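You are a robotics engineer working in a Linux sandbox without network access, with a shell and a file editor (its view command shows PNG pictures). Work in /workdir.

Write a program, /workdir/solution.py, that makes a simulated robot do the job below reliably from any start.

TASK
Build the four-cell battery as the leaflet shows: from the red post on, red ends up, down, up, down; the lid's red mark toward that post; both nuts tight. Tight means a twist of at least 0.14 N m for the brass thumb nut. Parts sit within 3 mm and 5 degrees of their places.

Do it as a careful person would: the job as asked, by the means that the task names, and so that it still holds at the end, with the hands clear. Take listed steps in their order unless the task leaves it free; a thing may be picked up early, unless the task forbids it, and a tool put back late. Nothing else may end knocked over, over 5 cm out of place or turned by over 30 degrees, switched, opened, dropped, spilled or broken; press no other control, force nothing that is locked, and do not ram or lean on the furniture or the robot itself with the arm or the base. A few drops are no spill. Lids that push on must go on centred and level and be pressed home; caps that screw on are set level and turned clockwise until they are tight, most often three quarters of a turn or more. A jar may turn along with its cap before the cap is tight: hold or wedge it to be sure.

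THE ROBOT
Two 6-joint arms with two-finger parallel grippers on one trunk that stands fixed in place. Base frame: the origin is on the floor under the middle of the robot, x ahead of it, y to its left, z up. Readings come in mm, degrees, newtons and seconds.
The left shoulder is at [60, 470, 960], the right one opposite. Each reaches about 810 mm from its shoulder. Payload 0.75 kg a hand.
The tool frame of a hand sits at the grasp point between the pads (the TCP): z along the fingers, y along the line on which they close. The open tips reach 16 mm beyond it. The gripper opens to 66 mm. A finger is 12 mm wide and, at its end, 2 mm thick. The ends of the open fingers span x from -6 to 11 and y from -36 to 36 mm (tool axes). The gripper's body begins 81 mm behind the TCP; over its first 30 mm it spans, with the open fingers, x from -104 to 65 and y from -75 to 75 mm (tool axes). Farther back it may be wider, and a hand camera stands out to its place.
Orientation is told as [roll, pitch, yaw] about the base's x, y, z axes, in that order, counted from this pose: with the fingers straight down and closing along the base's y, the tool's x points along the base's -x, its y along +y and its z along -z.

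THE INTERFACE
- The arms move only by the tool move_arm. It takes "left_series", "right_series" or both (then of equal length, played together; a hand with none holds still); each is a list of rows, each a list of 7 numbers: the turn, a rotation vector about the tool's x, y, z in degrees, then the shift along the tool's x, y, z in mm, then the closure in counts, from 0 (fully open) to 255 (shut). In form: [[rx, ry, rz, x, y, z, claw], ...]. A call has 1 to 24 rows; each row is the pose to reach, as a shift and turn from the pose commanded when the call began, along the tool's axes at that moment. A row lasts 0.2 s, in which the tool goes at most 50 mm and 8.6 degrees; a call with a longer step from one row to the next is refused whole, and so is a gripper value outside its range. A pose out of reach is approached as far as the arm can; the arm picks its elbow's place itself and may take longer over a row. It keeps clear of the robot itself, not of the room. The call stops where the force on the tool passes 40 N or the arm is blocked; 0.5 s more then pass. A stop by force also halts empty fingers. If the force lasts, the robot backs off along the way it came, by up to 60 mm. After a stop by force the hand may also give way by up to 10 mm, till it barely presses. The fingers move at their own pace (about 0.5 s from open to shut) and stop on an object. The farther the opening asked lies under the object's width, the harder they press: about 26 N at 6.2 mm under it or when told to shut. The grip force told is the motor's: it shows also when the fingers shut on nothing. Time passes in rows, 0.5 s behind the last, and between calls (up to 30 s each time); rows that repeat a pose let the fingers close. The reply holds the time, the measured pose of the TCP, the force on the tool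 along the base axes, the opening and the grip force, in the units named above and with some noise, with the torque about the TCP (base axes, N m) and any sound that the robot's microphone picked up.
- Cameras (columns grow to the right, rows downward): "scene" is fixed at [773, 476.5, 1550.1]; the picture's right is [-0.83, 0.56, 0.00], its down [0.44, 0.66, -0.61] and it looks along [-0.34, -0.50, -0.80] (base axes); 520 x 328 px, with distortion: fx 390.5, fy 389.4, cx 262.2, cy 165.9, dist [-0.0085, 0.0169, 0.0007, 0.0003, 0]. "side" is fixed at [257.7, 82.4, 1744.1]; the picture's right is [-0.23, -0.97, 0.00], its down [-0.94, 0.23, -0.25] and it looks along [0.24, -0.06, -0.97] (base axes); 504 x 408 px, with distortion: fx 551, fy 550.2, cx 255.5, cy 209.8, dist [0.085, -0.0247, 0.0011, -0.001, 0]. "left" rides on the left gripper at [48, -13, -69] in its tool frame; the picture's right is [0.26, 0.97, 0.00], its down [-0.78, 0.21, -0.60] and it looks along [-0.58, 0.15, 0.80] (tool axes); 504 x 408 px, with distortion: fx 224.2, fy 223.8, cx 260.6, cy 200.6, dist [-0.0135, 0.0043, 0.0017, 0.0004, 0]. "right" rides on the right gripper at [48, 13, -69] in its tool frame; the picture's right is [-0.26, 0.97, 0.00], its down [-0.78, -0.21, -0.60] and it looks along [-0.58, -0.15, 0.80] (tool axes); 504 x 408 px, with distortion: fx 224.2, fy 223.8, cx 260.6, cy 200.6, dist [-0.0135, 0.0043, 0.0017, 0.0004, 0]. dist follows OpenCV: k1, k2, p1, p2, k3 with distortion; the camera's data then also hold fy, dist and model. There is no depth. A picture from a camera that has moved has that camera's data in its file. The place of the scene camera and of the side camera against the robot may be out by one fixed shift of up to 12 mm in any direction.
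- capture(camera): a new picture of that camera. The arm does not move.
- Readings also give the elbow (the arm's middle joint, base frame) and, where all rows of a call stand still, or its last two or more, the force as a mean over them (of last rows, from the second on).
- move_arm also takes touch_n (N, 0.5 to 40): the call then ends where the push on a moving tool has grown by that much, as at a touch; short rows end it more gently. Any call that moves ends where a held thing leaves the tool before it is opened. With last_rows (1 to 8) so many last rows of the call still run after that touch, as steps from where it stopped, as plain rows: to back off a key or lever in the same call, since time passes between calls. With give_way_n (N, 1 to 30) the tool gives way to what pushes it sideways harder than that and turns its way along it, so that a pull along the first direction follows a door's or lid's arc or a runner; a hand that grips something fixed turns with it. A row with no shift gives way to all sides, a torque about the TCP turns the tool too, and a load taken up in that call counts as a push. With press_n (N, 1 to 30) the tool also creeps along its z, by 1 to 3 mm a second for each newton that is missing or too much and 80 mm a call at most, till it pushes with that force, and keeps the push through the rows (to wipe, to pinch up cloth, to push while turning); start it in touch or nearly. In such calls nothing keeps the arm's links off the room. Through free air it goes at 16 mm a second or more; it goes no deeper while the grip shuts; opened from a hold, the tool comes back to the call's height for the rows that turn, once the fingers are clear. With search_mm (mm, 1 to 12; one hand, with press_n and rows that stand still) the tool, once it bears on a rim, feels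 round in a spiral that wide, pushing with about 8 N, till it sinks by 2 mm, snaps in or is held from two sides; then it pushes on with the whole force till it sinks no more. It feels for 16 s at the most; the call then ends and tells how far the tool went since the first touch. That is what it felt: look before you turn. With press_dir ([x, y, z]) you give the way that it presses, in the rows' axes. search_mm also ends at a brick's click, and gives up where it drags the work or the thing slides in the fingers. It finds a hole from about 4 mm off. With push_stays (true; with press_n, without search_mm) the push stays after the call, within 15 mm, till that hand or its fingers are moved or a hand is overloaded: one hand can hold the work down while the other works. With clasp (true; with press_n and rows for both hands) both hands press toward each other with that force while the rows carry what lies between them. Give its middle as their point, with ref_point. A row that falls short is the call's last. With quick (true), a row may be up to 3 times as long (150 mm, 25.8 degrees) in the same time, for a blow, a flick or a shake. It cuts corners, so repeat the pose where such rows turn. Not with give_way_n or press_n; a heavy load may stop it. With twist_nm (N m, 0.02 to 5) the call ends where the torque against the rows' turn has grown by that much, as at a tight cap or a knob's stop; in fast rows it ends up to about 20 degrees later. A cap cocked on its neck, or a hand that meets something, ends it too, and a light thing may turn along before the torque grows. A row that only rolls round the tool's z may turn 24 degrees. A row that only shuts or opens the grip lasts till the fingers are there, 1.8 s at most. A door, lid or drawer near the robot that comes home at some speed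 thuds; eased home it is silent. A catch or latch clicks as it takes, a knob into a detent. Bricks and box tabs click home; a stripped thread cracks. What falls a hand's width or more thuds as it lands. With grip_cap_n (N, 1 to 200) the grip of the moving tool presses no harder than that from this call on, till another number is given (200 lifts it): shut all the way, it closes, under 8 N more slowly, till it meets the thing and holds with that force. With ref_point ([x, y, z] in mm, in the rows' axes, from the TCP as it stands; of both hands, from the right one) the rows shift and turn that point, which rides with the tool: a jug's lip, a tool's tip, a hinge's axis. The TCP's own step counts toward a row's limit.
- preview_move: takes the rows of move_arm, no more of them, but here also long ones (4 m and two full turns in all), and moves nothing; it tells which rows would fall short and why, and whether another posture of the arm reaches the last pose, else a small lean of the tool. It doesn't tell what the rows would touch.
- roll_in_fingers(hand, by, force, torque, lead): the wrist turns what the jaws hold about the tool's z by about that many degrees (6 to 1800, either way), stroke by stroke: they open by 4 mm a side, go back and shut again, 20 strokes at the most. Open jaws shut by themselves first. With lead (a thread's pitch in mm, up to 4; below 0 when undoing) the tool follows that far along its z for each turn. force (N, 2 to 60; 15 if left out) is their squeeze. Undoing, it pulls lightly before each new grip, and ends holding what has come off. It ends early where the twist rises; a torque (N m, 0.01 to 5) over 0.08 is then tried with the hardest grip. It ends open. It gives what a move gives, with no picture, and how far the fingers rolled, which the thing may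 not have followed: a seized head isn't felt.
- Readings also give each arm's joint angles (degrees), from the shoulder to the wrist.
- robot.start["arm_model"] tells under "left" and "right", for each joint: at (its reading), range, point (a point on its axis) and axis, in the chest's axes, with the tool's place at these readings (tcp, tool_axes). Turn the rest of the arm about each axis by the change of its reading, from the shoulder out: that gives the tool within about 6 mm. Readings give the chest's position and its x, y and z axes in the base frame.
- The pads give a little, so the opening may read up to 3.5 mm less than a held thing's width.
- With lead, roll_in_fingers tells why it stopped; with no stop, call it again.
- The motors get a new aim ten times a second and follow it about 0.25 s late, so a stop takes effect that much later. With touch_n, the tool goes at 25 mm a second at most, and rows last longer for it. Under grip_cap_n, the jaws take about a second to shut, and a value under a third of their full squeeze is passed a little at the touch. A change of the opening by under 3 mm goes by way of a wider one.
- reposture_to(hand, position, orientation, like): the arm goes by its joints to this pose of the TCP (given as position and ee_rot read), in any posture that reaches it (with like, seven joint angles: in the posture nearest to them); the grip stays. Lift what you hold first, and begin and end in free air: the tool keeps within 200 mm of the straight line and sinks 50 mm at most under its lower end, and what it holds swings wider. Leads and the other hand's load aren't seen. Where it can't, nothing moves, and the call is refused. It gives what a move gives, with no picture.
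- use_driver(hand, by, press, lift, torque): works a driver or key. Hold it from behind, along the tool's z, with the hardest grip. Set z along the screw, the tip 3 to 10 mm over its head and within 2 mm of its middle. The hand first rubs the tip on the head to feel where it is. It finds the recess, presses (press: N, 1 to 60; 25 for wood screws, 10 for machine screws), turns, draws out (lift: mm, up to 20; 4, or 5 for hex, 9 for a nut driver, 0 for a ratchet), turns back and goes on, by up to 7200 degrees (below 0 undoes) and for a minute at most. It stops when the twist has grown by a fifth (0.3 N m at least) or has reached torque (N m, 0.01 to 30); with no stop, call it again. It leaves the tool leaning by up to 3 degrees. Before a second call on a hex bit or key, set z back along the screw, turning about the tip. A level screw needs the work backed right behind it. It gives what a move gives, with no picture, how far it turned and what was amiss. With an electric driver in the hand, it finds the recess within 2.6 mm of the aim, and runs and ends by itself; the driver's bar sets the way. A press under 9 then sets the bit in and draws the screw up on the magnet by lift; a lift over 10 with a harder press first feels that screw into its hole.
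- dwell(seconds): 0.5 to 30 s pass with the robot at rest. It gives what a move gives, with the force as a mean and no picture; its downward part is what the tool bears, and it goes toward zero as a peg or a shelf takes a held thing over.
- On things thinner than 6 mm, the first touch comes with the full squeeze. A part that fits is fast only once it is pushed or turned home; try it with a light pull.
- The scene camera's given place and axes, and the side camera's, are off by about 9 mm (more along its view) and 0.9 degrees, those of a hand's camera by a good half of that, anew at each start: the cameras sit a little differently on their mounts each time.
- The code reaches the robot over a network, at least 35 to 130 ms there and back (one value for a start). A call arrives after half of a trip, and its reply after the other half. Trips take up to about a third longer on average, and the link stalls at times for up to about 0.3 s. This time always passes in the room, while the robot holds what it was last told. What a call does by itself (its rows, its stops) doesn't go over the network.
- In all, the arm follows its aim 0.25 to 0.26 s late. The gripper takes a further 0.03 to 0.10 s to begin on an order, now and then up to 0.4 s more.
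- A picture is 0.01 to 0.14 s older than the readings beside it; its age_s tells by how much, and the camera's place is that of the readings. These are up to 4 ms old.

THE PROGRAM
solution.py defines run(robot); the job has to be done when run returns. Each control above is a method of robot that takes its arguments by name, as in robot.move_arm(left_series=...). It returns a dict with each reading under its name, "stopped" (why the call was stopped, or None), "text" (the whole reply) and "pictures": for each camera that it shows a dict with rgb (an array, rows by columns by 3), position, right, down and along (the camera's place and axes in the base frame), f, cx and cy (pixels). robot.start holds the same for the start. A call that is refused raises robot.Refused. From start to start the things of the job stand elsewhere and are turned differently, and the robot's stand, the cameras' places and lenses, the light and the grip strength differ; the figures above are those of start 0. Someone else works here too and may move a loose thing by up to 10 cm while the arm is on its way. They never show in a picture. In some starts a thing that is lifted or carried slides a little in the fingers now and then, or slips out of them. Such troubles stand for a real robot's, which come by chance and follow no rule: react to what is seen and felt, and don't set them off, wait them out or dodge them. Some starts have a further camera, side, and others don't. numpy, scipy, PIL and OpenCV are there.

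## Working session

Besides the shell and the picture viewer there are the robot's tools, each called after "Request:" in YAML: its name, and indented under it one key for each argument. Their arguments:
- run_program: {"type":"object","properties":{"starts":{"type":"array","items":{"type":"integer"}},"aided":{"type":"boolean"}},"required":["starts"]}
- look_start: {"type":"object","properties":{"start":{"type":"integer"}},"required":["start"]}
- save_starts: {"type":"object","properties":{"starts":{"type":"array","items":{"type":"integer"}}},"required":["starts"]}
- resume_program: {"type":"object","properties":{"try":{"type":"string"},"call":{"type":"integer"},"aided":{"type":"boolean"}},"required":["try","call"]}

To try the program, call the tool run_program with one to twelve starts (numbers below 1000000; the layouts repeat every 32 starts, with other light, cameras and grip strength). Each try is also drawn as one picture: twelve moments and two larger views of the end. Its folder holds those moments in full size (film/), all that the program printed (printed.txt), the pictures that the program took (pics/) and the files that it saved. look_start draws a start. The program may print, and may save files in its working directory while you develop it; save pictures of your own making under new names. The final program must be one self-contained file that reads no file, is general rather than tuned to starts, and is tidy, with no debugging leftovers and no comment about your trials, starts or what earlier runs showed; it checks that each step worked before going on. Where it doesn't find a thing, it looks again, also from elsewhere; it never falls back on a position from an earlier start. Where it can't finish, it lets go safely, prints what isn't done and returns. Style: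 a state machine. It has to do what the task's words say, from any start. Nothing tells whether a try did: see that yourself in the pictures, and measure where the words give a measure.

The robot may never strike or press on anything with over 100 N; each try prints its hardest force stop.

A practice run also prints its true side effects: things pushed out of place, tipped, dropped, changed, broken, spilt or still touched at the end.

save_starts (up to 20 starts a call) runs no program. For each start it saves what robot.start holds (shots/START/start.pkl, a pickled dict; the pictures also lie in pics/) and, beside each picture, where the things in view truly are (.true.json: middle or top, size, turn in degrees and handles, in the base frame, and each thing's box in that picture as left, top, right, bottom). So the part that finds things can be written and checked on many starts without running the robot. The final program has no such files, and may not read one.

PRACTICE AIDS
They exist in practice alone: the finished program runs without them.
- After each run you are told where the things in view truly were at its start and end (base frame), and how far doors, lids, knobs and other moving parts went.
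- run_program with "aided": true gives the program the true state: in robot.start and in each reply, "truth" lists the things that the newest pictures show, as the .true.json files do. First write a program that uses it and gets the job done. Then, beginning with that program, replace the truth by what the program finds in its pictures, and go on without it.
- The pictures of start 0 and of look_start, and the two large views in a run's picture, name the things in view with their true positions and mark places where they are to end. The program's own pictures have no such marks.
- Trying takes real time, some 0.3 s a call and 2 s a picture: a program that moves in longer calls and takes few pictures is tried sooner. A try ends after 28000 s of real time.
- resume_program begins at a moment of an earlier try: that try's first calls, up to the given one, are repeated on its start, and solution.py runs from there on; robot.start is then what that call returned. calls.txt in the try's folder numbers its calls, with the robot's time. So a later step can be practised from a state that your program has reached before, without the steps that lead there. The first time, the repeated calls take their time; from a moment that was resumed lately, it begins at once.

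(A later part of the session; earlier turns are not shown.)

```bash
cd /workdir && cat src/d_parts.py
```

```text
# ----------------------------------------------------------------------------
# The things of the job. The bench frame lies on the board under the middle of
# the holder, with y toward the red post.
# ----------------------------------------------------------------------------
POCKETS = (36.75, 12.25, -12.25, -36.75)
POSTS = (61.0, -61.0)
TABLE_TOP, HOLDER_TOP, PIN_TOP = -9.0, 16.8, 95.5
CELL_SEAT, SPACER_SEAT, LID_SEAT, NUT_SEAT = 40.0, 64.0, 68.2, 92.2
CELL_HOLES = [(0, y, 11.0, -50) for y in POCKETS]
POST_HOLES = [(0, y, 2.65, -50) for y in POSTS]

TABLE = Body([box("table", (-130, 500), (-700, 700), (-45, TABLE_TOP), edges=False)])
FRAME = Body(mirrored(lambda s: box("blue", (s * 16.6, s * 22.4), (-78.4, 78.4), (0, 7.3)),
                      lambda s: box("blue", (-16.6, 16.6), (s * 72.6, s * 78.4), (0, 7.3))))
BOARD = Body([box("cream", (-85, 65), (-290, 290), (TABLE_TOP, 0))] + FRAME.solids)
HOLDER = Body(
    [box("black", (-16, 16), (-72, 72), (0, HOLDER_TOP), bores=[(0, y, 11.0, 5) for y in POCKETS]),
     rod("red", 5.7, (HOLDER_TOP, 59), y=POSTS[0]), rod("black", 5.7, (HOLDER_TOP, 59), y=POSTS[1])]
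    + mirrored(lambda s: rod("steel", 2.3, (59, 88.8), y=s * POSTS[0]),
               lambda s: rod("steel", 1.55, (88.8, PIN_TOP), y=s * POSTS[0])))
CHOCKS = Body([box("blue", (x - 13, x + 13), (y - 3, y + 3), (0, 4.5), edges=False)
               for x in (-45, 15) for y in (111, 159, 216, 264)])
LEAFLET = Body([Solid("paper", quad(72, 270, -186, 335, TABLE_TOP), quad(218, 230, -186, 335, 258), edges=False)])
TRANSMITTER = Body([box("black", (-70, 200), (325, 560), (TABLE_TOP, 80), edges=False)])
SCENERY = [TABLE, BOARD, CHOCKS, LEAFLET, TRANSMITTER]

PINCH = np.array([3.6, 0.0, 11.0])
MOUNTS = dict(left=pose([48, -13, -69], rot([-31.16, -23.98, 72.44])),
              right=pose([48, 13, -69], rot([-25.66, -33.37, 100.8])))


@functools.lru_cache(maxsize=None)
def hand_body(side, opening):
    """The gripper with its cameras and wrist, in the tool frame."""
    def section(sign, x0, x1, y0, y1, z):
        return quad(x0, x1, sign * (opening / 2 + y0), sign * (opening / 2 + y1), z)

    tip, knuckle = (-1.3, 8.5, 0.1, 1.7, 16), (-20.5, 19.2, 5.3, 25.7, -38)
    heel, root = (-26, 36, 6, 32, -58), (-26, 30, 6, 32, -81)
    camera = MOUNTS[side][1, 3]
    return Body(mirrored(lambda s: Solid("finger", section(s, *knuckle), section(s, *tip)),
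                         lambda s: Solid("finger", section(s, *heel), section(s, *knuckle), edges=False),
                         lambda s: Solid("finger", section(s, *root), section(s, *heel), edges=False))
                + [box("finger", *spans, edges=False) for spans in (
                    ((-30, 35), (-75, 75), (-111, -81)), ((-108, -30), (-25, 25), (-150, -98)),
                    ((38, 65), (camera - 13, camera + 13), (-92, -62)), ((-36, 36), (-45, 45), (-235, -111)))])


@functools.lru_cache(maxsize=None)
def hand_cluster(side, opening):
    return Cluster([hand_body(side, opening)])


class Kind:
    """A sort of part: its body, the ways to hold it, the turns that leave it the same and the tilts it lies at."""

    def __init__(self, name, solids, width, grips, turns, tilts):
        self.name, self.body, self.width, self.turns = name, Body(solids), width, pose(R=turns)
        self.round, self.tilts, self.looks = len(turns) > 4, tilts, [self.body]
        self.cluster = Cluster([self.body])
        self.grips, self.flaws = [], []
        for (point, lean, depth, flaw), side in itertools.product(grips, (90, -90)):
            tool = about(0, -lean) @ about(2, side) @ DOWN
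            self.grips.append(pose(point, tool) @ pose(-PINCH + depth * Z))
            self.flaws.append(flaw)
        self.grips, self.flaws = np.array(self.grips), np.array(self.flaws)


ALL_ROUND = about(2, np.arange(0, 360, 7.5))
BAR_LEANS, BAR_PLACES = range(-60, 61, 5), range(-50, 51, 10)
CELL = Kind("cell", [rod("teal", 10.2, (-35, 18)), rod("red", 10.2, (18, 35))], 21.0,
            [((0, 0, z), lean, depth, 0.6 - 0.15 * depth + 0.3 * (abs(z) > 24))
             for z in (-26, -20, -10, 0, 10, 20, 26) for lean in range(20, 161, 5) for depth in (0, 4)],
            ALL_ROUND, [90])
CELL.flaws += [1.5 * (abs(unit(apply(grip, (48, 0, -69)))[2]) > 0.93) for grip in CELL.grips]
SPACER = Kind("spacer", [box("white", (-16, 16), (-72, 72), (-4, 4), bores=CELL_HOLES + POST_HOLES)], 32.0,
              [((0, y, z), lean, 0, abs(y) / 25 + 0.15 * z)
               for y in BAR_PLACES for lean in BAR_LEANS for z in (2, 3, 4)],
              about(2, [0, 180]), [0])
LID = Kind("lid", [box("grey", (-16, 16), (-72, 72), (6, 15), bores=POST_HOLES),
                   box("red", (-15.5, 15.5), (21.7, 47.2), (15, 15.2)),
                   box("black", (-7.7, 7.7), (-13, 13), (15, 19.7)),
                   box("orange", (-3.8, 3.8), (-8, 8), (19.7, 29.4))]
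           + mirrored(lambda s: box("grey", (-16, 16), (s * 52.5, s * 72), (0, 6))), 32.0,
           [((0, y, 10.5), lean, 0, abs(y) / 25) for y in BAR_PLACES for lean in BAR_LEANS],
           about(2, [0]), [0])
NUT = Kind("nut", [rod("brass", 10.8, (-5, 5), bores=[(0, 0, 2.5, -50)]), rod("brass", 5.0, (-9, -5))], 22.0,
           [((0, 0, z), lean, 0, 0.1 * abs(z)) for z in (-2.5, 0, 2.5) for lean in range(0, 181, 5)],
           ALL_ROUND, [0, 90, 180])
NUT.looks.append(Body(NUT.body.solids + [rod("gleam", 10.4, (-5.05, 5.05), bores=[(0, 0, 2.5, -50)], edges=False)]))


class Seat:
    """Where a part belongs on the holder, and the heights above that at which it can catch on its way down."""

    def __init__(self, name, kind, T, catches, rest=0.0):
        self.name, self.kind, self.T, self.catches, self.rest = name, kind, T, catches, rest


SEATS = ([Seat(f"cell {k + 1}", CELL, pose((0, y, CELL_SEAT), about(0, 180 * (k % 2))), (11.8,))
          for k, y in enumerate(POCKETS)]
         + [Seat("spacer", SPACER, pose((0, 0, SPACER_SEAT)), (35.5, 28.8, 15.0)),
            Seat("lid", LID, pose((0, 0, LID_SEAT)), (27.3, 20.6))]
         + [Seat(f"nut on the {colour} post", NUT, pose((0, y, NUT_SEAT)), (12.3,), 4.7)
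            for colour, y in zip(("red", "black"), POSTS)])
```

```bash
cd /workdir && cat src/e_arm.py
```

```text
# ----------------------------------------------------------------------------
# The arms. Their readings are off by joint offsets, and their cameras by a
# shift on the mount; both are learnt from the pictures, with the bench's place.
# ----------------------------------------------------------------------------
SIDES = ("left", "right")
SHOULDERS = dict(left=np.array([60.0, 470.0, 960.0]), right=np.array([60.0, -470.0, 960.0]))
UPPER_ARM, FOREARM, WRIST = np.array([59.55, 0.0, 300.0]), 300.0, 199.7
JOINT_LOW = np.array([-150.0, -80.0, 22.0, -165.0, 12.0, -168.0])
JOINT_HIGH = np.array([150.0, 68.3, 165.0, 165.0, 120.0, 168.0])
JOINT_EASE = np.array([20.0, 20.0, 20.0, 40.0, 15.0, 30.0])
JOINT_SPARE = np.array([10.0, 1.3, 4.0, 5.0, 5.0, 4.0])
JOINT_STIFFNESS = np.array([50.0, 250.0, 220.0, 10.0, 37.0, 10.0])
JOINT_LAG = np.array([[-0.17, -0.2, -0.35, -0.35, -0.45, -0.2], [0.17, 0.25, 0.5, 0.1, 0.0, 0.25]])
SHOULDER_LAG_AT_STRETCH = -1.6
JOINT_LAG_DOUBT = np.array([0.04, 0.2, 0.25, 0.15, 0.2, 0.15])
FULL_OPENING = 66.0
WORK_AREA = (520.0, 0.0, 760.0)


class Trouble(Exception):
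    """A step did not work out."""


def forward(side, q):
    """The tool's pose in the base frame for joint angles, or for a stack of them."""
    q = np.moveaxis(np.asarray(q, float), -1, 0)
    upper = about(2, q[0]) @ about(1, q[1])
    fore = upper @ about(1, q[2])
    R = fore @ about(2, q[3]) @ about(1, q[4]) @ about(2, q[5])
    return pose(SHOULDERS[side] + upper @ UPPER_ARM + FOREARM * fore[..., 2] + WRIST * R[..., 2], R)


def inverse(side, T):
    """The joint angles for a pose, or a stack of them; the arm stretches toward what is too far."""
    R = T[..., :3, :3]
    x, y, z = np.moveaxis(T[..., :3, 3] - WRIST * R[..., 2] - SHOULDERS[side], -1, 0)
    upper, crank = norm(UPPER_ARM), np.arctan2(UPPER_ARM[0], UPPER_ARM[2])
    bend = np.arccos(np.clip((x * x + y * y + z * z - upper ** 2 - FOREARM ** 2) / (2 * upper * FOREARM), -1, 1))
    rise = np.arctan2(np.hypot(x, y), z) - np.arctan2(FOREARM * np.sin(bend), upper + FOREARM * np.cos(bend))
    q = np.degrees([np.arctan2(y, x), rise - crank, bend + crank])
    M = about(1, -q[1] - q[2]) @ about(2, -q[0]) @ R
    wrist = [np.arctan2(M[..., 1, 2], M[..., 0, 2]), np.arccos(np.clip(M[..., 2, 2], -1, 1)),
             np.arctan2(M[..., 2, 1], -M[..., 2, 0])]
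    return np.moveaxis(np.concatenate([q, np.degrees(wrist)]), 0, -1)


def strain(q):
    """How awkward a posture is: it grows toward the joints' limits and a straight elbow, and is endless beyond."""
    room = np.minimum(q - JOINT_LOW, JOINT_HIGH - q) / JOINT_EASE
    cost = (np.maximum(1 - room, 0) ** 2).sum(-1) + 0.3 * (np.abs(q[..., [3, 5]]) / 180).sum(-1)
    cost += 1.8 * np.maximum(1 - (q[..., 2] - JOINT_LOW[2]) / 42, 0) ** 2
    return np.where((room >= 0).all(-1), cost, np.inf)


class Calibration:
    """A Kalman filter of the bench's pose and of each arm's offsets, camera mount and play."""

    BENCH = slice(0, 4)
    OFFSETS = dict(left=slice(4, 10), right=slice(22, 28))
    MOUNT = dict(left=slice(10, 16), right=slice(28, 34))
    PLAY = dict(left=slice(16, 22), right=slice(34, 40))

    def __init__(self):
        arm = (0.8, 1.0, 1.2, 2.5, 2.5, 2.5, 3.5, 3.5, 3.5, 0.35, 0.35, 0.35, 0.7, 0.7, 0.7, 0.25, 0.25, 0.25)
        self.prior = spread(20, 20, 10, 2, *arm, *arm)
        self.state, self.covariance = np.r_[WORK_AREA, np.zeros(37)], self.prior.copy()

    def bench(self, state=None):
        x, y, z, yaw = (self.state if state is None else state)[self.BENCH]
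        return pose((x, y, z), about(2, yaw))

    def tool(self, side, q, state=None):
        """The tool's true pose in the bench frame at these readings."""
        state = self.state if state is None else state
        play = state[self.PLAY[side]]
        return (inv(self.bench(state)) @ forward(side, q + state[self.OFFSETS[side]])
                @ pose(play[:3], rot(play[3:])))

    def mount(self, side, state=None):
        error = (self.state if state is None else state)[self.MOUNT[side]]
        return motion(error, MOUNTS[side][:3, 3]) @ MOUNTS[side]

    def joints(self, side, T):
        """The readings at which the tool truly has this pose in the bench frame."""
        play = self.state[self.PLAY[side]]
        T = self.bench() @ T @ inv(pose(play[:3], rot(play[3:])))
        return inverse(side, T) - self.state[self.OFFSETS[side]]

    def camera(self, side, q, state=None):
        return self.tool(side, q, state) @ self.mount(side, state)

    def forget_play(self, side):
        play = self.PLAY[side]
        self.state[play] = self.covariance[play] = self.covariance[:, play] = 0
        self.covariance[play, play] = self.prior[play, play]

    def observe(self, view, camera, targets, others, pivot, least=0.4, guess=None):
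        """Learn from a picture of targets in whose frame the camera has the pose camera(state)."""
        view.T = camera(self.state)
        at = pose(pivot)
        H = np.array([difference(at, view.T @ inv(camera(self.state + step)) @ at)
                      for step in np.eye(len(self.state)) * 0.01]).T / 0.01
        expected = H @ self.covariance @ H.T + np.eye(6) * 1e-4
        fit = view.fit(targets, others, pivot, expected, guess)
        if fit.share > least and fit.count > 20:
            gain = self.covariance @ H.T @ inv(expected)
            self.state = self.state + gain @ difference(at, fit.move @ at)
            self.covariance = self.covariance - gain @ (expected - fit.covariance) @ gain.T
            view.T = camera(self.state)
        view.covariance = H @ self.covariance @ H.T
        return fit


class Arm:
    """One arm, moved in the bench frame.

    A joint trails its command by one lag when it turns down and by another when it turns up.
    The commands lead by these lags, which a Kalman filter follows through the free moves.
    """

    def __init__(self, robot, side, calibration, readings):
        self.robot, self.side, self.calibration, self.readings = robot, side, calibration, readings
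        self.trim, self.trim_covariance = np.zeros((2, 6)), spread(*JOINT_LAG_DOUBT, *JOINT_LAG_DOUBT)
        self.aim, self.claw = self.q, 0

    @property
    def q(self):
        turned = Rotation.from_euler("xyz", self.readings[self.side + "_ee_rot"], degrees=True).as_matrix()
        return inverse(self.side, pose(self.readings[self.side + "_position"], turned @ DOWN))

    @property
    def opening(self):
        return self.readings[self.side + "_opening"]

    @property
    def T(self):
        return self.tool(self.q)

    @property
    def outward(self):
        """The level direction from the shoulder to the hand."""
        return unit((self.T[:3, 3] - apply(inv(self.calibration.bench()), SHOULDERS[self.side])) * (1, 1, 0))

    def tool(self, q):
        return self.calibration.tool(self.side, q)

    def joints(self, T):
        return self.calibration.joints(self.side, T)

    def hand(self):
        return hand_body(self.side, round(2 * self.opening) / 2)

    def lags(self, q):
        stretch = norm((forward(self.side, q) @ (0, 0, -WRIST, 1))[:2] - SHOULDERS[self.side][:2]) / 590
        down, up = JOINT_LAG + self.trim
        down[1] += SHOULDER_LAG_AT_STRETCH * stretch ** 1.5
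        overlap = np.maximum(down + 0.1 - up, 0) / 2
        return down - overlap, up + overlap

    def levers(self, point):
        """How each joint, for a degree, shifts and turns a point that rides with the tool."""
        q, T = self.q, self.T
        return np.array([difference(pose(point), self.tool(q + step) @ inv(T) @ pose(point))
                         for step in np.eye(6) * 0.01]).T / 0.01

    def learn_lags(self, miss, share, travelled):
        drift = np.kron([[1.0, 0.8], [0.8, 1.0]], spread(*JOINT_LAG_DOUBT))
        self.trim_covariance += drift * min(0.01 + travelled / 40, 1.0)
        driven = (share == 0) | (share == 1)
        H = np.hstack([np.diag(share == 0), np.diag(share == 1)]).astype(float)[driven]
        spreading = inv(self.levers(self.T[:3, 3]))[driven]
        scatter = spreading @ spread(0.45, 0.45, 0.45, 0.12, 0.12, 0.12) @ spreading.T + 0.04 ** 2 * H @ H.T
        gain = self.trim_covariance @ H.T @ inv(H @ self.trim_covariance @ H.T + scatter)
        self.trim = np.clip(self.trim + (gain @ np.clip(miss, -1.2, 1.2)[driven]).reshape(2, 6), -1.5, 1.5)
        self.trim_covariance -= gain @ H @ self.trim_covariance

    def send(self, aims, **options):
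        """Command these joint angles, one row each."""
        rows, last, start = [], self.aim, self.q
        for aim in np.clip(aims, JOINT_LOW - JOINT_SPARE, JOINT_HIGH + JOINT_SPARE):
            step = difference(forward(self.side, last), forward(self.side, aim))
            count = int(max(norm(step[:3]) / 46, norm(step[3:]) / 7.8)) + 1
            rows += [last + (aim - last) * (k + 1) / count for k in range(count)]
            last = aim
        for first in range(0, len(rows), 24):
            steps = inv(forward(self.side, self.aim)) @ forward(self.side, rows[first:first + 24])
            series = [[*map(float, rotvec(T[:3, :3])), *map(float, T[:3, 3]), self.claw] for T in steps]
            self.readings.update(self.robot.move_arm(**{self.side + "_series": series}, **options))
            self.aim = rows[first:first + 24][-1]
            if self.readings["stopped"]:
                self.take_up(start)
                raise Trouble(f"the {self.side} arm was stopped: {self.readings['stopped']}")

    def take_up(self, start):
        """After a stop the command holds the arm where it is, with the lags of having drawn back a little."""
        self.trim -= self.trim.mean(0)
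        self.trim_covariance += np.kron(np.ones((2, 2)), spread(*JOINT_LAG_DOUBT * 1.5))
        down, up = self.lags(self.q)
        share = np.where(np.arange(6) == 1, 0.35, np.clip(0.5 + start - self.q, 0, 1))
        self.aim = self.q + down + share * (up - down)

    def give(self, point, force):
        """How far each joint's command must lead to push with this force at a point by the tool."""
        return np.degrees(np.degrees(force @ self.levers(point)[:3] / 1000) / JOINT_STIFFNESS)

    def follow(self, path, free=True, push=0.0, sinking=False, **options):
        """Run through joint angles, one a row.

        After a free move the shoulder is eased, lest it creep; in a sinking move it is never driven to lift.
        """
        start = q = self.q
        down, up = self.lags(q)
        share, aims = np.clip((self.aim - q - push - down) / (up - down), 0, 1), []
        for before, q in zip([start, *path], path):
            down, up = self.lags(q)
            share = np.clip(share + (q - before) / 0.04, 0, 1)
            share[1] = 1.0 if sinking else share[1]
            aims.append(q + down + share * (up - down) + push)
        eased = np.where(np.arange(6) == 1, q + (down + up) / 2, aims[-1])
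        self.send(aims + ([aims[-1]] * 2 + [eased] if free else [aims[-1]]), **options)
        if free:
            self.learn_lags(q - self.q, share, np.abs(q - start).max())

    def line(self, T, pace):
        """Joint angles along the straight way to a pose, in steps of about pace."""
        start = self.T
        step = difference(start, T)
        count = int(max(norm(step[:3]), 3 * norm(step[3:])) / pace) + 1
        path = self.joints(np.array([blend(start, T, (k + 1) / count) for k in range(count)]))
        if (np.clip(path, JOINT_LOW - JOINT_SPARE, JOINT_HIGH + JOINT_SPARE) != path).any():
            raise Trouble(f"the {self.side} arm does not reach")
        return path

    def glide(self, T, pace=5.0, within=np.inf):
        """Go straight to a pose through free air, and correct until it is that close."""
        for _ in range(5):
            self.follow(self.line(T, pace))
            miss = difference(self.T, T)
            if norm(miss * (1, 1, 0.5, 0.7, 0.7, 0.7)) < within:
                return
        if norm(miss * (1, 1, 0.5, 1, 1, 1)) > 4:
            raise Trouble(f"the {self.side} arm is held up")

    def open_to(self, opening, **options):
        claw = int(round(255 * (1 - np.clip(opening / FULL_OPENING, 0, 1))))
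        if claw != self.claw or options:
            self.claw = claw
            self.send([self.aim] * 2, **options)
```

```bash
cd /workdir && cat src/c_view.py src/f_spot.py
```

```text
# ----------------------------------------------------------------------------
# Seeing: the edges that a set of bodies would show are matched to a picture.
# ----------------------------------------------------------------------------
def tint(rgb):
    """Colour on a scale where light matters little: logarithmic, with hue stressed."""
    level = np.log(np.asarray(rgb, np.float32) + 14)
    grey = level.mean(-1, keepdims=True)
    return 0.6 * grey + 1.6 * (level - grey)


def sample(image, uv):
    flat = uv.reshape(-1, 2).astype(np.float32)
    padded = np.zeros((-(-len(flat) // 1024) * 1024, 2), np.float32)
    padded[:len(flat)] = flat
    values = cv2.remap(image, padded.reshape(-1, 1024, 2), None, cv2.INTER_LINEAR,
                       borderMode=cv2.BORDER_REPLICATE)
    return values.reshape(len(padded), -1)[:len(flat)].reshape(*uv.shape[:-1], -1)


def agreement(seen, expected):
    """How well a colour step that is seen agrees with the expected one, from 0 to 1."""
    size = np.sqrt((expected ** 2).sum(-1))
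    along = np.maximum((seen * expected).sum(-1), 0) / size
    aligned = along ** 2 / ((seen ** 2).sum(-1) + 1e-4)
    return aligned * along ** 2 / (along ** 2 + (0.05 + 0.22 * size) ** 2)


def trace(bodies, eye, rays):
    """For each ray: the distance, the colour and the index of the body that it meets."""
    depth, owner = np.full(len(rays), np.inf), np.full(len(rays), -1)
    colour = np.tile(np.array(PAINT["floor"], float), (len(rays), 1))
    for index, body in enumerate(bodies):
        R = body.T[:3, :3]
        origin, local = (eye - body.place) @ R, rays @ R
        for solid in body.solids:
            offset = solid.middle - origin
            near = np.flatnonzero(offset @ offset - (local @ offset) ** 2 < solid.reach ** 2)
            if not len(near):
                continue
            distance, normal, gloom = solid.trace(origin, local[near])
            first = distance < depth[near]
            shade = np.where(gloom > 0, gloom, 0.68 + 0.32 * np.maximum(normal @ R[2], 0))
            depth[near[first]], owner[near[first]] = distance[first], index
            colour[near[first]] = solid.colour * shade[first, None]
    return depth, colour, owner


class Edges:
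    """Samples of visible edges: place, pixel, normal in the picture, expected colour step."""

    def __init__(self, points, uv, normal, step):
        self.points, self.uv, self.normal, self.step = points, uv, normal, step

    def __len__(self):
        return len(self.points)

    def __getitem__(self, keep):
        return Edges(self.points[keep], self.uv[keep], self.normal[keep], self.step[keep])


class Fit:
    """A rigid correction, how certain it is, and the share of edges that bear it out."""

    def __init__(self, move, covariance, share, count):
        self.move, self.covariance, self.share, self.count = move, covariance, share, count


class View:
    """A picture with its camera."""

    def __init__(self, picture):
        self.rgb = np.asarray(picture["rgb"], np.float32)
        self.size = np.array(self.rgb.shape[1::-1])
        self.focal = np.array([picture["f"], picture.get("fy", picture["f"])], float)
        self.centre = np.array([picture["cx"], picture["cy"]], float)
        self.dist = np.array(picture.get("dist", np.zeros(5)), float)
        axes = np.array([picture["right"], picture["down"], picture["along"]], float).T
        self.told = pose(picture["position"], Rotation.from_matrix(axes).as_matrix())
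        self.T, self.covariance = self.told.copy(), spread(6, 6, 6, 0.6, 0.6, 0.6)
        self.tints = tint(cv2.GaussianBlur(self.rgb, (0, 0), 0.6))
        self.slopes, self.hands, self.share = {}, [], 0.0

    @property
    def eye(self):
        return self.T[:3, 3]

    def bend(self, xy):
        k1, k2, p1, p2, k3 = self.dist
        x, y = xy[..., 0], xy[..., 1]
        r = np.minimum(x * x + y * y, 4.0)
        gain = 1 + r * (k1 + r * (k2 + r * k3))
        return np.stack([x * gain + 2 * p1 * x * y + p2 * (r + 2 * x * x),
                         y * gain + 2 * p2 * x * y + p1 * (r + 2 * y * y)], -1)

    def project(self, points):
        local = (np.asarray(points, float) - self.eye) @ self.T[:3, :3]
        xy = local[..., :2] / np.maximum(local[..., 2:], 1e-3)
        return np.where(local[..., 2:] > 10, self.bend(xy) * self.focal + self.centre, -1e4)

    def rays(self, uv):
        bent = (np.asarray(uv, float) - self.centre) / self.focal
        xy = bent.copy()
        for _ in range(4):
            xy += bent - self.bend(xy)
        return unit(np.concatenate([xy, np.ones_like(xy[..., :1])], -1)) @ self.T[:3, :3].T

    def on_level(self, uv, height):
        rays = self.rays(uv)
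        return self.eye + rays * (height - self.eye[2]) / np.minimum(rays[..., 2:], -1e-3)

    def within(self, uv, margin=3):
        return ((uv > margin) & (uv < self.size - 1 - margin)).all(-1)

    def trace(self, bodies, uv):
        return trace(bodies, self.eye, self.rays(uv))

    def edges(self, targets, others, spacing=3.0):
        """The edges of the targets that should show, with the other bodies about."""
        points, tangents = [], []
        for body in targets:
            eye = apply(inv(body.T), self.eye)
            for solid in body.solids:
                if solid.edges:
                    p, t = solid.outline(eye)
                    points.append(apply(body.T, p))
                    tangents.append(t @ body.T[:3, :3].T)
        points, tangents = np.vstack(points), np.vstack(tangents)
        uv = self.project(points)
        along = unit(self.project(points + 0.1 * tangents) - uv)
        normal = np.c_[-along[:, 1], along[:, 0]]
        keep = self.within(uv)
        points, uv, normal = points[keep], uv[keep], normal[keep]
        count = len(points)
        if not count:
            return Edges(points, uv, normal, points)
        probes = np.vstack([uv + normal * k for k in (-2.5, -0.4, 0.4, 2.5)])
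        depth, colour, owner = (a.reshape(4, count, -1) for a in self.trace(targets + others, probes))
        distance = norm(points - self.eye, axis=1)[:, None]
        own = (np.abs(depth[1:3] - distance) < 1.5 + 0.012 * distance) & (owner[1:3] < len(targets))
        hidden = (depth < distance - 6) & (owner >= len(targets))
        colour = tint(colour)
        step = colour[2] - colour[1]
        steady = ((colour[3] - colour[0]) * step).sum(1) > 0.3 * (step ** 2).sum(1)
        keep = own.any(0)[:, 0] & ~hidden.any(0)[:, 0] & steady & (norm(step, axis=1) > 0.2)
        edges = Edges(points, uv, normal, step)[keep]
        cells = np.floor(edges.uv / spacing) @ (1, 4096)
        return edges[np.sort(np.unique(cells, return_index=True)[1])]

    def shifts(self, points, pivot):
        """How the points' pixels move with a small shift and turn about the pivot."""
        uv = self.project(points)
        steps = np.eye(6) * 0.05
        return np.stack([self.project(apply(motion(s, pivot), points)) - uv for s in steps], -1) / 0.05

    def support(self, edges, uv, blur):
        """How well the picture shows these edges at each of several sets of pixels."""
        if blur not in self.slopes:
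            smooth = cv2.GaussianBlur(self.tints, (0, 0), blur) * (0.31 * np.hypot(blur, 1.2))
            self.slopes[blur] = [cv2.Sobel(smooth, -1, 1 - k, k) for k in (0, 1)]
        normal = edges.normal.astype(np.float32)
        seen = sum(sample(self.slopes[blur][k], uv) * normal[:, k:k + 1] for k in (0, 1))
        return np.where(self.within(uv, 0), agreement(seen, edges.step.astype(np.float32)), 0.15).mean(-1)

    def search(self, edges, pivot, covariance):
        """The step within the covariance that best lays the edges on the picture."""
        random = np.random.default_rng(len(edges))
        edges = edges[random.permutation(len(edges))[:170]]
        shifts = self.shifts(edges.points, pivot)
        root = np.linalg.cholesky(covariance)
        shifts = (shifts @ root).reshape(-1, 6)
        width = np.sqrt((shifts ** 2).sum(1).mean())
        draws = random.normal(size=(int(np.clip(20 * width ** 2, 200, 2400)), 6)) * 1.15
        draws[0] = 0
        for blur, jitter in ((2.4, 2.6), (2.4, 1.8), (1.2, 1.3), (1.2, 0.8), (1.2, 0.0)):
            uv = edges.uv + (draws @ shifts.T).reshape(len(draws), -1, 2)
            score = self.support(edges, uv, blur) - 0.004 * (draws ** 2).sum(1)
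            best = draws[np.argsort(-score)[:24]]
            if not jitter:
                return root @ best[0]
            metric = shifts.T @ shifts / len(shifts) * 4 / jitter ** 2 + np.eye(6) * 3
            noise = random.normal(size=(12 * len(best), 6)) @ np.linalg.cholesky(inv(metric)).T
            draws = np.vstack([best, np.repeat(best, 12, axis=0) + noise])

    def match(self, edges, reach):
        """For each edge: how far along its normal the picture has it, and how plainly."""
        offsets = np.arange(-reach - 1.5, reach + 1.6, 0.5)
        along = np.c_[edges.normal[:, 1], -edges.normal[:, 0]]
        uv = edges.uv[:, None] + edges.normal[:, None] * offsets[:, None]
        profile = sum(sample(self.rgb, uv + k * along[:, None]) for k in (-1.2, 0, 1.2)) / 3
        after, before = (profile[:, 5:-1] + profile[:, 6:]) / 2, (profile[:, 1:-5] + profile[:, :-6]) / 2
        offsets = offsets[3:-3]
        quality = agreement(tint(after) - tint(before), edges.step[:, None])
        rows = np.arange(len(edges))
        rough = (quality * np.exp(-0.5 * (offsets / reach) ** 2)).argmax(1)
        change = after - before
        sharp = (change * unit(change[rows, rough])[:, None]).sum(-1)
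        peak = np.where(np.abs(offsets - offsets[rough, None]) <= 1.5, sharp, -1e9).argmax(1)
        inner = np.clip(peak, 1, len(offsets) - 2)
        a, b, c = (sharp[rows, inner + k] for k in (-1, 0, 1))
        found = (peak == inner) & (b >= a) & (b >= c)
        between = np.clip(0.5 * (a - c) / np.minimum(a - 2 * b + c, -1e-6), -0.5, 0.5)
        return offsets[inner] + 0.5 * between, quality[rows, inner] * found

    def fit(self, targets, others, pivot, covariance, guess=None):
        """The motion of the targets, expected within the covariance, that the picture shows.

        It is searched for, unless a guess at it is given.
        """
        prior, result = inv(covariance), Fit(np.eye(4), covariance, 0.0, 0)
        step = np.zeros(6) if guess is None else difference(pose(pivot), guess @ pose(pivot))
        for reach in ((0.0, 4.0, 3.0, 2.0) if guess is None else (4.0, 3.0, 2.0)):
            move = motion(step, pivot)
            edges = self.edges([body.at(move @ body.T) for body in targets], others)
            if len(edges) < 8:
                break
            if not reach:
                step = self.search(edges, pivot, covariance)
                continue
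            offset, quality = self.match(edges, reach)
            slope = np.einsum("nk,nkj->nj", edges.normal, self.shifts(edges.points, pivot + step[:3]))
            trust = quality / (0.7 ** 2 * np.clip(len(edges) / 40, 2, 10))
            change = np.zeros(6)
            for scale in (0.5 * reach, 0.35 * reach, 0.25 * reach, 0.25 * reach):
                weight = trust / (1 + ((offset - slope @ change) / scale) ** 2) ** 1.5
                information = slope.T @ (slope * weight[:, None]) + prior
                change = np.linalg.solve(information, slope.T @ (weight * offset) - prior @ step)
            step = np.r_[step[:3] + change[:3], rotvec(rot(change[3:]) @ rot(step[3:]))]
            good = (np.abs(offset - slope @ change) < 1.0) & (quality > 0.2)
            result = Fit(motion(step, pivot), inv(information), good.mean(), int(good.sum()))
        return result


# ----------------------------------------------------------------------------
# Finding: a picture is redrawn as from above and searched for a thing's top
# view; each sighting is then fitted, and judged against the picture itself.
# ----------------------------------------------------------------------------
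GRAIN = 2.0


def lattice(x, y, z):
    xs, ys = np.meshgrid(np.arange(x[0], x[1] + 0.1, GRAIN), np.arange(y[0], y[1] + 0.1, GRAIN), indexing="ij")
    return np.dstack([xs, ys, np.full_like(xs, z)])


class Pattern:
    """The tints that a thing shows from high above on a plain ground, in each of its looks and attitudes."""

    def __init__(self, looks, attitudes, level):
        self.attitudes, self.level, self.templates = [], level, []
        eye = np.array([0.0, 0.0, 3000.0])
        for look, R in itertools.product(looks, attitudes):
            reach = GRAIN * np.ceil((np.abs(look.points @ R.T).max(0) + 7) / GRAIN)
            points = lattice((-reach[0], reach[0]), (-reach[1], reach[1]), 0.0)
            colour = trace([look.at(pose(R=R)), TABLE.at(pose(-50 * Z))], eye, unit(points - eye).reshape(-1, 3))[1]
            self.templates.append(cv2.GaussianBlur(tint(colour).reshape(points.shape), (0, 0), 0.8))
            self.attitudes.append(R)

    def sightings(self, view, area, hiders, count):
        """The poses in the area, the likeliest first, at which the picture seems to have the thing."""
        points = lattice(*area, self.level)
        uv = view.project(points)
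        depth = trace(hiders, view.eye, unit(points - view.eye).reshape(-1, 3))[0].reshape(points.shape[:2])
        shown = view.within(uv) & (depth > norm(points - view.eye, axis=-1))
        if not shown.any():
            return []
        tints, scores, found = sample(view.tints, uv), [], []
        tints[~shown] = np.median(tints[shown], axis=0)
        for template in self.templates:
            across, along = (size // 2 for size in template.shape[:2])
            padded = cv2.copyMakeBorder(tints, across, across, along, along, cv2.BORDER_REPLICATE)
            scores.append(cv2.matchTemplate(padded, template, cv2.TM_CCOEFF_NORMED))
        best, score = np.argmax(scores, axis=0), np.max(scores, axis=0) * shown
        for _ in range(count):
            peak = np.unravel_index(score.argmax(), score.shape)
            if score[peak] > 0.3:
                found.append(pose(points[peak], self.attitudes[best[peak]]))
            score[norm(points - points[peak], axis=-1) < 16] = 0
        return found


BENCH_PATTERN = Pattern([Body(FRAME.solids + HOLDER.solids)], about(2, np.arange(-20, 21, 5)), 10.0)
PATTERNS = {CELL: Pattern(CELL.looks, about(2, np.arange(0, 360, 10)) @ about(0, 90), 10.0),
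            LID: Pattern(LID.looks, about(2, np.arange(0, 360, 5)), 12.0),
            SPACER: Pattern(SPACER.looks, about(2, np.arange(0, 180, 5)), 5.0),
            NUT: Pattern(NUT.looks, [np.eye(3), *about(2, np.arange(0, 360, 30)) @ about(0, 90)], 4.0)}
LEAST_MERIT = {CELL: 1.27, LID: 1.15, SPACER: 1.15, NUT: 0.9}
PARTS_AREA = ((-150, 190), (-420, 340))


def settled(kind, R, place, eye):
    """The pose in this attitude, on the ray through a place, at which the part lies on the board or the table."""
    ray, lowest = (place - eye) / (place - eye)[2], (kind.body.points @ R[2]).min()
    on_board, on_table = (pose(place + ray * (ground - lowest - place[2]), R) for ground in (0.0, TABLE_TOP))
    return on_board if (BOARD.planes[0] @ (*on_board[:2, 3], -1, 1)).max() < 0 else on_table


def levelled(kind, T, eye):
    """The part's pose laid flat on the ground, if that is about how it lies."""
    axis, points = T[:3, 2], kind.body.points
    level = np.sign(axis[2]) * Z if abs(axis[2]) > 0.7 else axis * (1, 1, 0)
    flat = settled(kind, swing(axis, level) @ T[:3, :3], T[:3, 3], eye)
    return flat if np.abs(apply(flat, points) - apply(T, points))[:, 2].max() < 2.5 else T


def overlap(a, b):
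    """Whether two bodies cover much the same ground."""
    outlines = [cv2.convexHull(apply(body.T, body.points)[:, :2].astype(np.float32)) for body in (a, b)]
    return cv2.intersectConvexConvex(*outlines)[0] > 0.15 * min(map(cv2.contourArea, outlines))


def likeness(view, body, others):
    """How the picture correlates with what the body adds to the scene, or None if it shows too little of it."""
    uv, scale = view.project(apply(body.T, body.points)), view.focal[0] / norm(body.place - view.eye)
    within = view.within(uv).mean()
    if within < 0.6:
        return None
    step = max(1, round(scale))
    low, high = np.maximum(uv.min(0) - 4 * scale - 1, 0), np.minimum(uv.max(0) + 4 * scale + 1, view.size - 1)
    grid = np.dstack(np.meshgrid(*(np.arange(int(a), b, step) for a, b in zip(low, high))))
    (depth, colour, _), (behind, ground, owner) = (
        [a.reshape(*grid.shape[:2], -1) for a in view.trace(bodies, grid.reshape(-1, 2))]
        for bodies in ([body], view.hands + others))
    shown = depth < behind + 3
    if within * shown.sum() <= 0.6 * np.isfinite(depth).sum():
        return None
    width = 2 * round(3 * scale / step) + 1
    near = cv2.dilate(shown.astype(np.uint8), np.ones((width, width))) > 0
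    near &= (shown | ~np.isin(owner, range(len(view.hands))))[..., 0]
    bare, drawn = (cv2.GaussianBlur(tint(a), (0, 0), 0.8 / step)[near] for a in (ground, np.where(shown, colour, ground)))
    bare, drawn, seen = ((a - a.mean(0)).ravel() for a in (bare, drawn, sample(view.tints, grid[near])))
    drawn, seen = (a - bare * (a @ bare) / (bare @ bare + 0.002 * len(bare)) for a in (drawn, seen))
    return float(unit(drawn) @ unit(seen) * np.clip((drawn @ seen) / (drawn @ drawn + 1e-9) / 0.55, 0, 1))


def fitted(kind, T, view, others, covariance):
    """The best fit of a part to a picture in any of its looks, and that look."""
    fits = [(view.fit([look.at(T)], others, T[:3, 3], covariance), look) for look in kind.looks]
    return max(fits, key=lambda pair: pair[0].share)


def appraise(kind, T, views, others, covariance):
    """Fit a part's pose to pictures: how well those that show it bear it out (None if none does), and the pose."""
    merits = []
    for view in views:
        fit, look = fitted(kind, T, view, others + view.hands, covariance)
        if fit.share > 0.25:
            T, covariance = fit.move @ T, fit.covariance + spread(2.5, 2.5, 2, 0.5, 0.5, 0.5)
        like = likeness(view, look.at(T), others)
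        merits += [] if like is None else [like + 0.7 * fit.share]
    return (np.mean(merits) if merits else None), T


def nut_guesses(place, eye, others):
    """Poses in which a nut may lie here, each with the doubt about its tilt and a handicap."""
    props = Cluster([body for body in others if body not in (TABLE, BOARD)] + [FRAME])
    at_edge = abs((BOARD.planes[0, 2:] @ (*place, 1)).max()) < 18
    tilts = [(0, 1, 0.0), (180, 1, 0.0), (90, 9, 0.03)]
    if at_edge or NUT.cluster.clearance(pose(place), props, 5) < 5:
        tilts += [(22, 9, 0.05), (50, 9, 0.05), (155, 9, 0.12)]
    return [(settled(NUT, about(2, azimuth) @ about(1, tilt), place, eye), doubt, handicap)
            for tilt, doubt, handicap in tilts for azimuth in range(0, 360, 45 if tilt % 180 else 360)]


def lying_doubt(place, eye, tilt):
    """The covariance of a lying part's pose, as first seen from the eye."""
    ray = np.r_[(place - eye) / (place - eye)[2], 0, 0, 0]
    return spread(2.5, 2.5, 0.5, tilt, tilt, max(tilt, 4)) + 2.5 ** 2 * np.outer(ray, ray)
```

```bash
cd /workdir && cat src/f_plan.py
```

```text
# ----------------------------------------------------------------------------
# Planning: how to hold a part, where two hands meet, and the ways between.
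# ----------------------------------------------------------------------------
BACK_OFF = 45.0
TAKE_GAP, LEAVE_GAP = 12.0, 7.0
WAY_MARGIN = 16.0
CHANCE = np.random.default_rng(0)


def backed(tool, distance=BACK_OFF):
    return tool @ pose(-distance * Z)


def raised(T, height):
    return pose(height * Z) @ T


def crowding(gap, least):
    """The cost of passing this close to something."""
    return 3.0 * np.exp(-(gap - least) / 1.5) if gap > least else np.inf


class Site:
    """A pose of a part at which a hand is to take it or leave it, with what stands about."""

    def __init__(self, kind, T, obstacles, gap, rise, least):
        self.kind, self.T, self.rise, self.least = kind, T, rise, least
        self.opening = kind.width + gap
        self.obstacles, self.itself = Cluster(obstacles), Cluster([kind.body.at(T)])

    def strains(self, arm, grips):
        """For each grip and each like turn of the part: the tool's pose and the arm's strain."""
        tools = self.T @ self.kind.turns @ grips[:, None]
        stations = (tools, raised(tools, self.rise), backed(tools))
        return tools, np.max([strain(arm.joints(T)) for T in stations], axis=0)

    def cost(self, arm, tool):
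        hand = hand_cluster(arm.side, self.opening)
        cost = crowding(hand.clearance(tool, self.obstacles, 8), self.least)
        if cost < np.inf and hand.clearance(tool, self.itself, 2) > 1:
            others = (backed(tool, 15), backed(tool, 30), backed(tool), raised(tool, self.rise / 2))
            gap = min([hand.clearance(T, self.obstacles, 8) for T in others]
                      + [hand_cluster(arm.side, self.kind.width).clearance(tool, self.obstacles, 8)])
            return max(cost, crowding(gap, self.least))
        return np.inf

    def best(self, arm, grip, bound=np.inf):
        """The cost and the tool's pose of the best way to be here with this grip."""
        tools, strains = (a[0] for a in self.strains(arm, grip[None]))
        best = (np.inf, None)
        for k in np.argsort(strains):
            if strains[k] >= min(best[0], bound):
                break
            cost = strains[k] + self.cost(arm, tools[k])
            if cost < best[0]:
                best = (cost, tools[k])
        return best


def ranked(arm, sites, count):
    """The best unlike grips that suit all the sites, as (cost, grip, the tool's pose at the first site)."""
    def alike(a, b):
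        return norm(apply(a, PINCH) - apply(b, PINCH)) + 40 * norm(a[:3, :3] - b[:3, :3]) < 21

    kind = sites[0].kind
    bounds = kind.flaws + sum(site.strains(arm, kind.grips)[1].min(1) for site in sites)
    found = []
    for k in np.argsort(bounds):
        grip, limit = kind.grips[k], found[-1][0] if len(found) == count else 20.0
        if bounds[k] >= limit:
            break
        limit = min([limit] + [option[0] - 0.1 for option in found if alike(option[1], grip)])
        cost, tools = kind.flaws[k], []
        for site in sites:
            if max(cost, bounds[k]) < limit:
                extra, tool = site.best(arm, grip, limit - cost)
                cost, tools = cost + extra, tools + [tool]
        if len(tools) == len(sites) and cost < limit:
            found = [option for option in found if not alike(option[1], grip)] + [(cost, grip, tools[0])]
            found = sorted(found, key=lambda option: option[0])[:count]
    return found


ATTITUDES = Rotation.random(1500, random_state=1).as_matrix()


def meeting(kind, giver, given, taker, taken, obstacles):
    """Where the giver best holds out a part for the taker: (cost, the giver's pose, the taker's grip)."""
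    holding = hand_cluster(giver.side, kind.width + LEAVE_GAP)
    taking = hand_cluster(taker.side, kind.width + TAKE_GAP)
    spots = np.array([(x, y, z) for x in (-50, -90) for y in (-130, 0, 130) for z in (80, 120, 170)], float)
    risks = (spots[:, 2] - 80) / 60 + (-50 - spots[:, 0]) / 30
    parts = pose(spots[:, None], np.broadcast_to(ATTITUDES, (len(spots), *ATTITUDES.shape)))
    costs = risks[:, None] + np.maximum(*(strain(giver.joints(T)) for T in (parts @ given, backed(parts @ given))))
    parts, costs = parts[costs < 5], costs[costs < 5]
    best = (np.inf, None, None)
    for grip in kind.turns[::4 if kind.round else 1] @ taken:
        ways = [inv(backed(given, a)) @ backed(grip, b) for a, b in ((0, 0), (0, 20), (20, 0))]
        apart = crowding(min(taking.clearance(T, holding, 14) for T in ways) / 2, 2.5)
        if apart == np.inf:
            continue
        totals = apart + costs + np.maximum(*(strain(taker.joints(T)) for T in (parts @ grip, backed(parts @ grip))))
        for k in np.argsort(totals)[:60]:
            if totals[k] >= best[0]:
                break
            tests = [(holding, parts[k] @ given), (taking, parts[k] @ grip), (kind.cluster, parts[k]),
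                     (holding, backed(parts[k] @ given)), (taking, backed(parts[k] @ grip))]
            if all(cluster.clearance(T, obstacles, WAY_MARGIN) >= WAY_MARGIN for cluster, T in tests):
                best = (totals[k], parts[k] @ given, grip)
    return best


def resting_spots(kind, obstacles):
    """Poses in which a part would lie flat and free, on the board or on the table before it."""
    things, spots = Cluster([body for body in obstacles if body not in (TABLE, BOARD)] + [FRAME]), []
    for x, y, tilt in itertools.product((-107, -62, -25, 20), range(-245, 246, 35), kind.tilts):
        low, high = (-125, -89) if x < -85 else (-82, 62)
        for yaw in range(0, 360, 360 if kind.round and tilt != 90 else 30):
            T = settled(kind, about(2, yaw) @ about(0, tilt), np.array([x, y, 0.0]), np.array([x, y, 500.0]))
            points = apply(T, kind.body.points)
            if low < points[:, 0].min() and points[:, 0].max() < high and np.abs(points[:, 1]).max() < 288:
                spots += [T] if kind.cluster.clearance(T, things, 18) >= 18 else []
    return spots


class Course:
    """The ways to bring a part to a site: in one hand, passed to the other and perhaps back, or laid down between."""

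    PASSING = 3.0

    def __init__(self, arms, leave, obstacles):
        self.arms, self.leave, self.kind = arms, leave, leave.kind
        self.bodies, self.obstacles = obstacles, Cluster(obstacles)
        self.finals = {arm: ranked(arm, [leave], 6) for arm in arms}

    def onward(self, arm, grip, passes, bound=np.inf):
        """The cost from this grip on, and the next passing as (the giver's pose, the taker's grip)."""
        taker = self.arms[arm is self.arms[0]]
        best = (self.leave.best(arm, grip, bound)[0], None)
        options = [option[:2] for option in self.finals[taker]] if passes else []
        if passes > 1:
            between = np.argsort(self.kind.flaws + CHANCE.uniform(0, 3, len(self.kind.flaws)))
            options += [(None, self.kind.grips[k]) for k in between[:24]]
        for rest, taken in options:
            if rest is None and best[0] < np.inf:
                break
            if self.PASSING + (rest or 0) + 1 < min(best[0], bound):
                cost, held_out, taken = meeting(self.kind, arm, grip, taker, taken, self.obstacles)
                if cost < np.inf:
                    cost += self.PASSING + (self.onward(taker, taken, 1)[0] if rest is None else rest)
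                    best = min(best, (cost, (held_out, taken)), key=lambda option: option[0])
        return best

    def resting(self, arm, grip):
        """Where best to lay the part down from this grip, to take it anew: (cost, the tool's pose)."""
        kind, best = self.kind, (np.inf, None)
        spots = resting_spots(kind, self.bodies)
        strains = np.array([strain(arm.joints(T @ kind.turns[::4 if kind.round else 1] @ grip)).min() for T in spots])
        risks, tried = np.array([1.5 * (T[0, 3] < -85) for T in spots]), 0
        for k in np.argsort(strains + risks + CHANCE.uniform(0, 2, len(spots)))[:np.isfinite(strains).sum()]:
            site = Site(kind, spots[k], self.bodies, TAKE_GAP, 25, 0.3)
            cost, tool = site.best(arm, grip, 6.0)
            if tool is not None:
                tried += 1
                onward = [option[0] for taker in self.arms for option in ranked(taker, [site, self.leave], 1)]
                cost += risks[k] + min(onward, default=20.0)
                best = min(best, (cost, tool), key=lambda option: option[0])
            if best[0] < 3 + tried / 3 or tried > 30:
                break
        return best

    def takings(self, take):
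        return sorted(((option, arm) for arm in self.arms for option in ranked(arm, [take], 10)),
                      key=lambda pair: pair[0][0])

    def start(self, take):
        """The arm that best takes the part up and its tool's pose there, or None."""
        best = (np.inf, None)
        for arm in self.arms:
            for cost, _, tool in ranked(arm, [take, self.leave], 1) if self.finals[arm] else []:
                best = min(best, (cost, (arm, tool)), key=lambda option: option[0])
        least = min([option[0] for options in self.finals.values() for option in options], default=np.inf)
        if least + self.PASSING + 1 < best[0]:
            options = self.takings(take)
            for passes in (1, 2):
                for (cost, grip, tool), arm in options:
                    if cost + least + passes * self.PASSING + 2 < best[0] and (passes == 1 or best[1] is None):
                        cost += self.onward(arm, grip, passes, best[0] - cost)[0]
                        best = min(best, (cost, (arm, tool)), key=lambda option: option[0])
        return best[1] or self.start_to_rest(take)

    def start_to_rest(self, take):
        """The same for a part that is to be laid down elsewhere first."""
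        best = (np.inf, None)
        for (cost, grip, tool), arm in self.takings(take)[:6]:
            if best[0] > 20:
                best = min(best, (cost + self.resting(arm, grip)[0], (arm, tool)), key=lambda option: option[0])
        return best[1]


def span(arm, a, b):
    """About how far the hand's outer points travel between two postures."""
    step = difference(forward(arm.side, a), forward(arm.side, b))
    return norm(step[:3]) + 2.0 * norm(step[3:]) + 0.5 * np.abs(b - a).max()


class Router:
    """Ways on which a hand with its load keeps clear of the obstacles, and above whatever lies about."""

    SHIFTS = [(0, 0, 0), (0, 0, 18), (-18, 0, 8), (18, 0, 8), (0, 18, 8), (0, -18, 8), (0, 0, 40), (-25, 0, 30),
              (0, 0, 75), (-35, 0, 75), (-20, 0, 120), (-70, 0, 180)]
    LOWEST = 34.0

    def __init__(self, arm, load, obstacles):
        self.arm, self.load, self.obstacles = arm, Cluster(load), Cluster(obstacles)

    def gap(self, q):
        return self.load.clearance(self.arm.tool(q), self.obstacles, WAY_MARGIN)

    def free(self, q):
        return apply(self.arm.tool(q), self.load.points)[:, 2].min() > self.LOWEST and self.gap(q) > WAY_MARGIN - 1.5

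    def moved(self, q, shift):
        return np.clip(self.arm.joints(pose(shift) @ self.arm.tool(q)), JOINT_LOW, JOINT_HIGH) if any(shift) else q

    def between(self, a, b, step):
        return (a + (b - a) * share for share in np.linspace(0, 1, int(span(self.arm, a, b) / step) + 2)[1:])

    def exits(self, q):
        """Free postures, the nearest first, to which the way from q gets no tighter than it is there."""
        room, back = min(self.gap(q), 12.0) - 1.0, -self.arm.tool(q)[:3, 2]
        for shift in sorted(self.SHIFTS + [25 * back, 60 * back], key=norm):
            out = self.moved(q, shift)
            if self.free(out) and all(self.gap(step) > room for step in self.between(q, out, 10)):
                yield out

    def way(self, start, goal):
        """The postures at the corners of a way, or None if there is none."""
        outs, ins = list(self.exits(start)), list(self.exits(goal))
        ways = [[start, a, b, goal] for a in outs for b in ins]
        ways += [[start, a, self.moved((a + b) / 2, shift), b, goal]
                 for a in outs[::4] for b in ins[::4] for shift in self.SHIFTS[-4:] + [(-160, 0, 100)]]
        for way in sorted(ways, key=lambda way: sum(span(self.arm, a, b) for a, b in zip(way, way[1:]))):
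            if all(self.free(q) for a, b in zip(way[1:], way[2:-1]) for q in self.between(a, b, 14)):
                return way
        return None


def paced(arm, way, pace):
    """Rows along a way: they gather speed, and slow down toward each corner."""
    rows = []
    for a, b in zip(way, way[1:]):
        if a is not b:
            count = int(span(arm, a, b) / pace) + 3
            share = np.arange(1, count + 1) / count
            rows += list(a + (b - a) * (0.5 * share + 0.25 * (1 - np.cos(np.pi * share)))[:, None])
    return rows


def vantages(arm, target, distance, elevation, azimuth):
    """Costs and tool poses from which the hand's camera has the target in the clear, the best first."""
    grid = np.meshgrid(np.arange(0, 360, 15), np.arange(15, 86, 10), np.arange(0, 360, 20), (1.0, 1.25, 1.6))
    around, up, roll, stretch = (a.ravel() for a in grid)
    looking = about(2, around) @ about(1, -90 - up) @ about(2, roll)
    eyes = target - looking[..., 2] * (distance * stretch)[:, None]
    tools = pose(eyes, looking @ about(0, -24)) @ inv(arm.calibration.mount(arm.side))
    q = arm.joints(tools)
    costs = strain(q) + ((up - elevation) / 20) ** 2 + 3 * (stretch - 1) + np.abs(q - arm.q).max(1) / 200
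    costs += (wrap(around - azimuth) / 45) ** 2
    order = np.argsort(costs)[:np.isfinite(costs).sum()]
    return zip(costs[order], tools[order])
```

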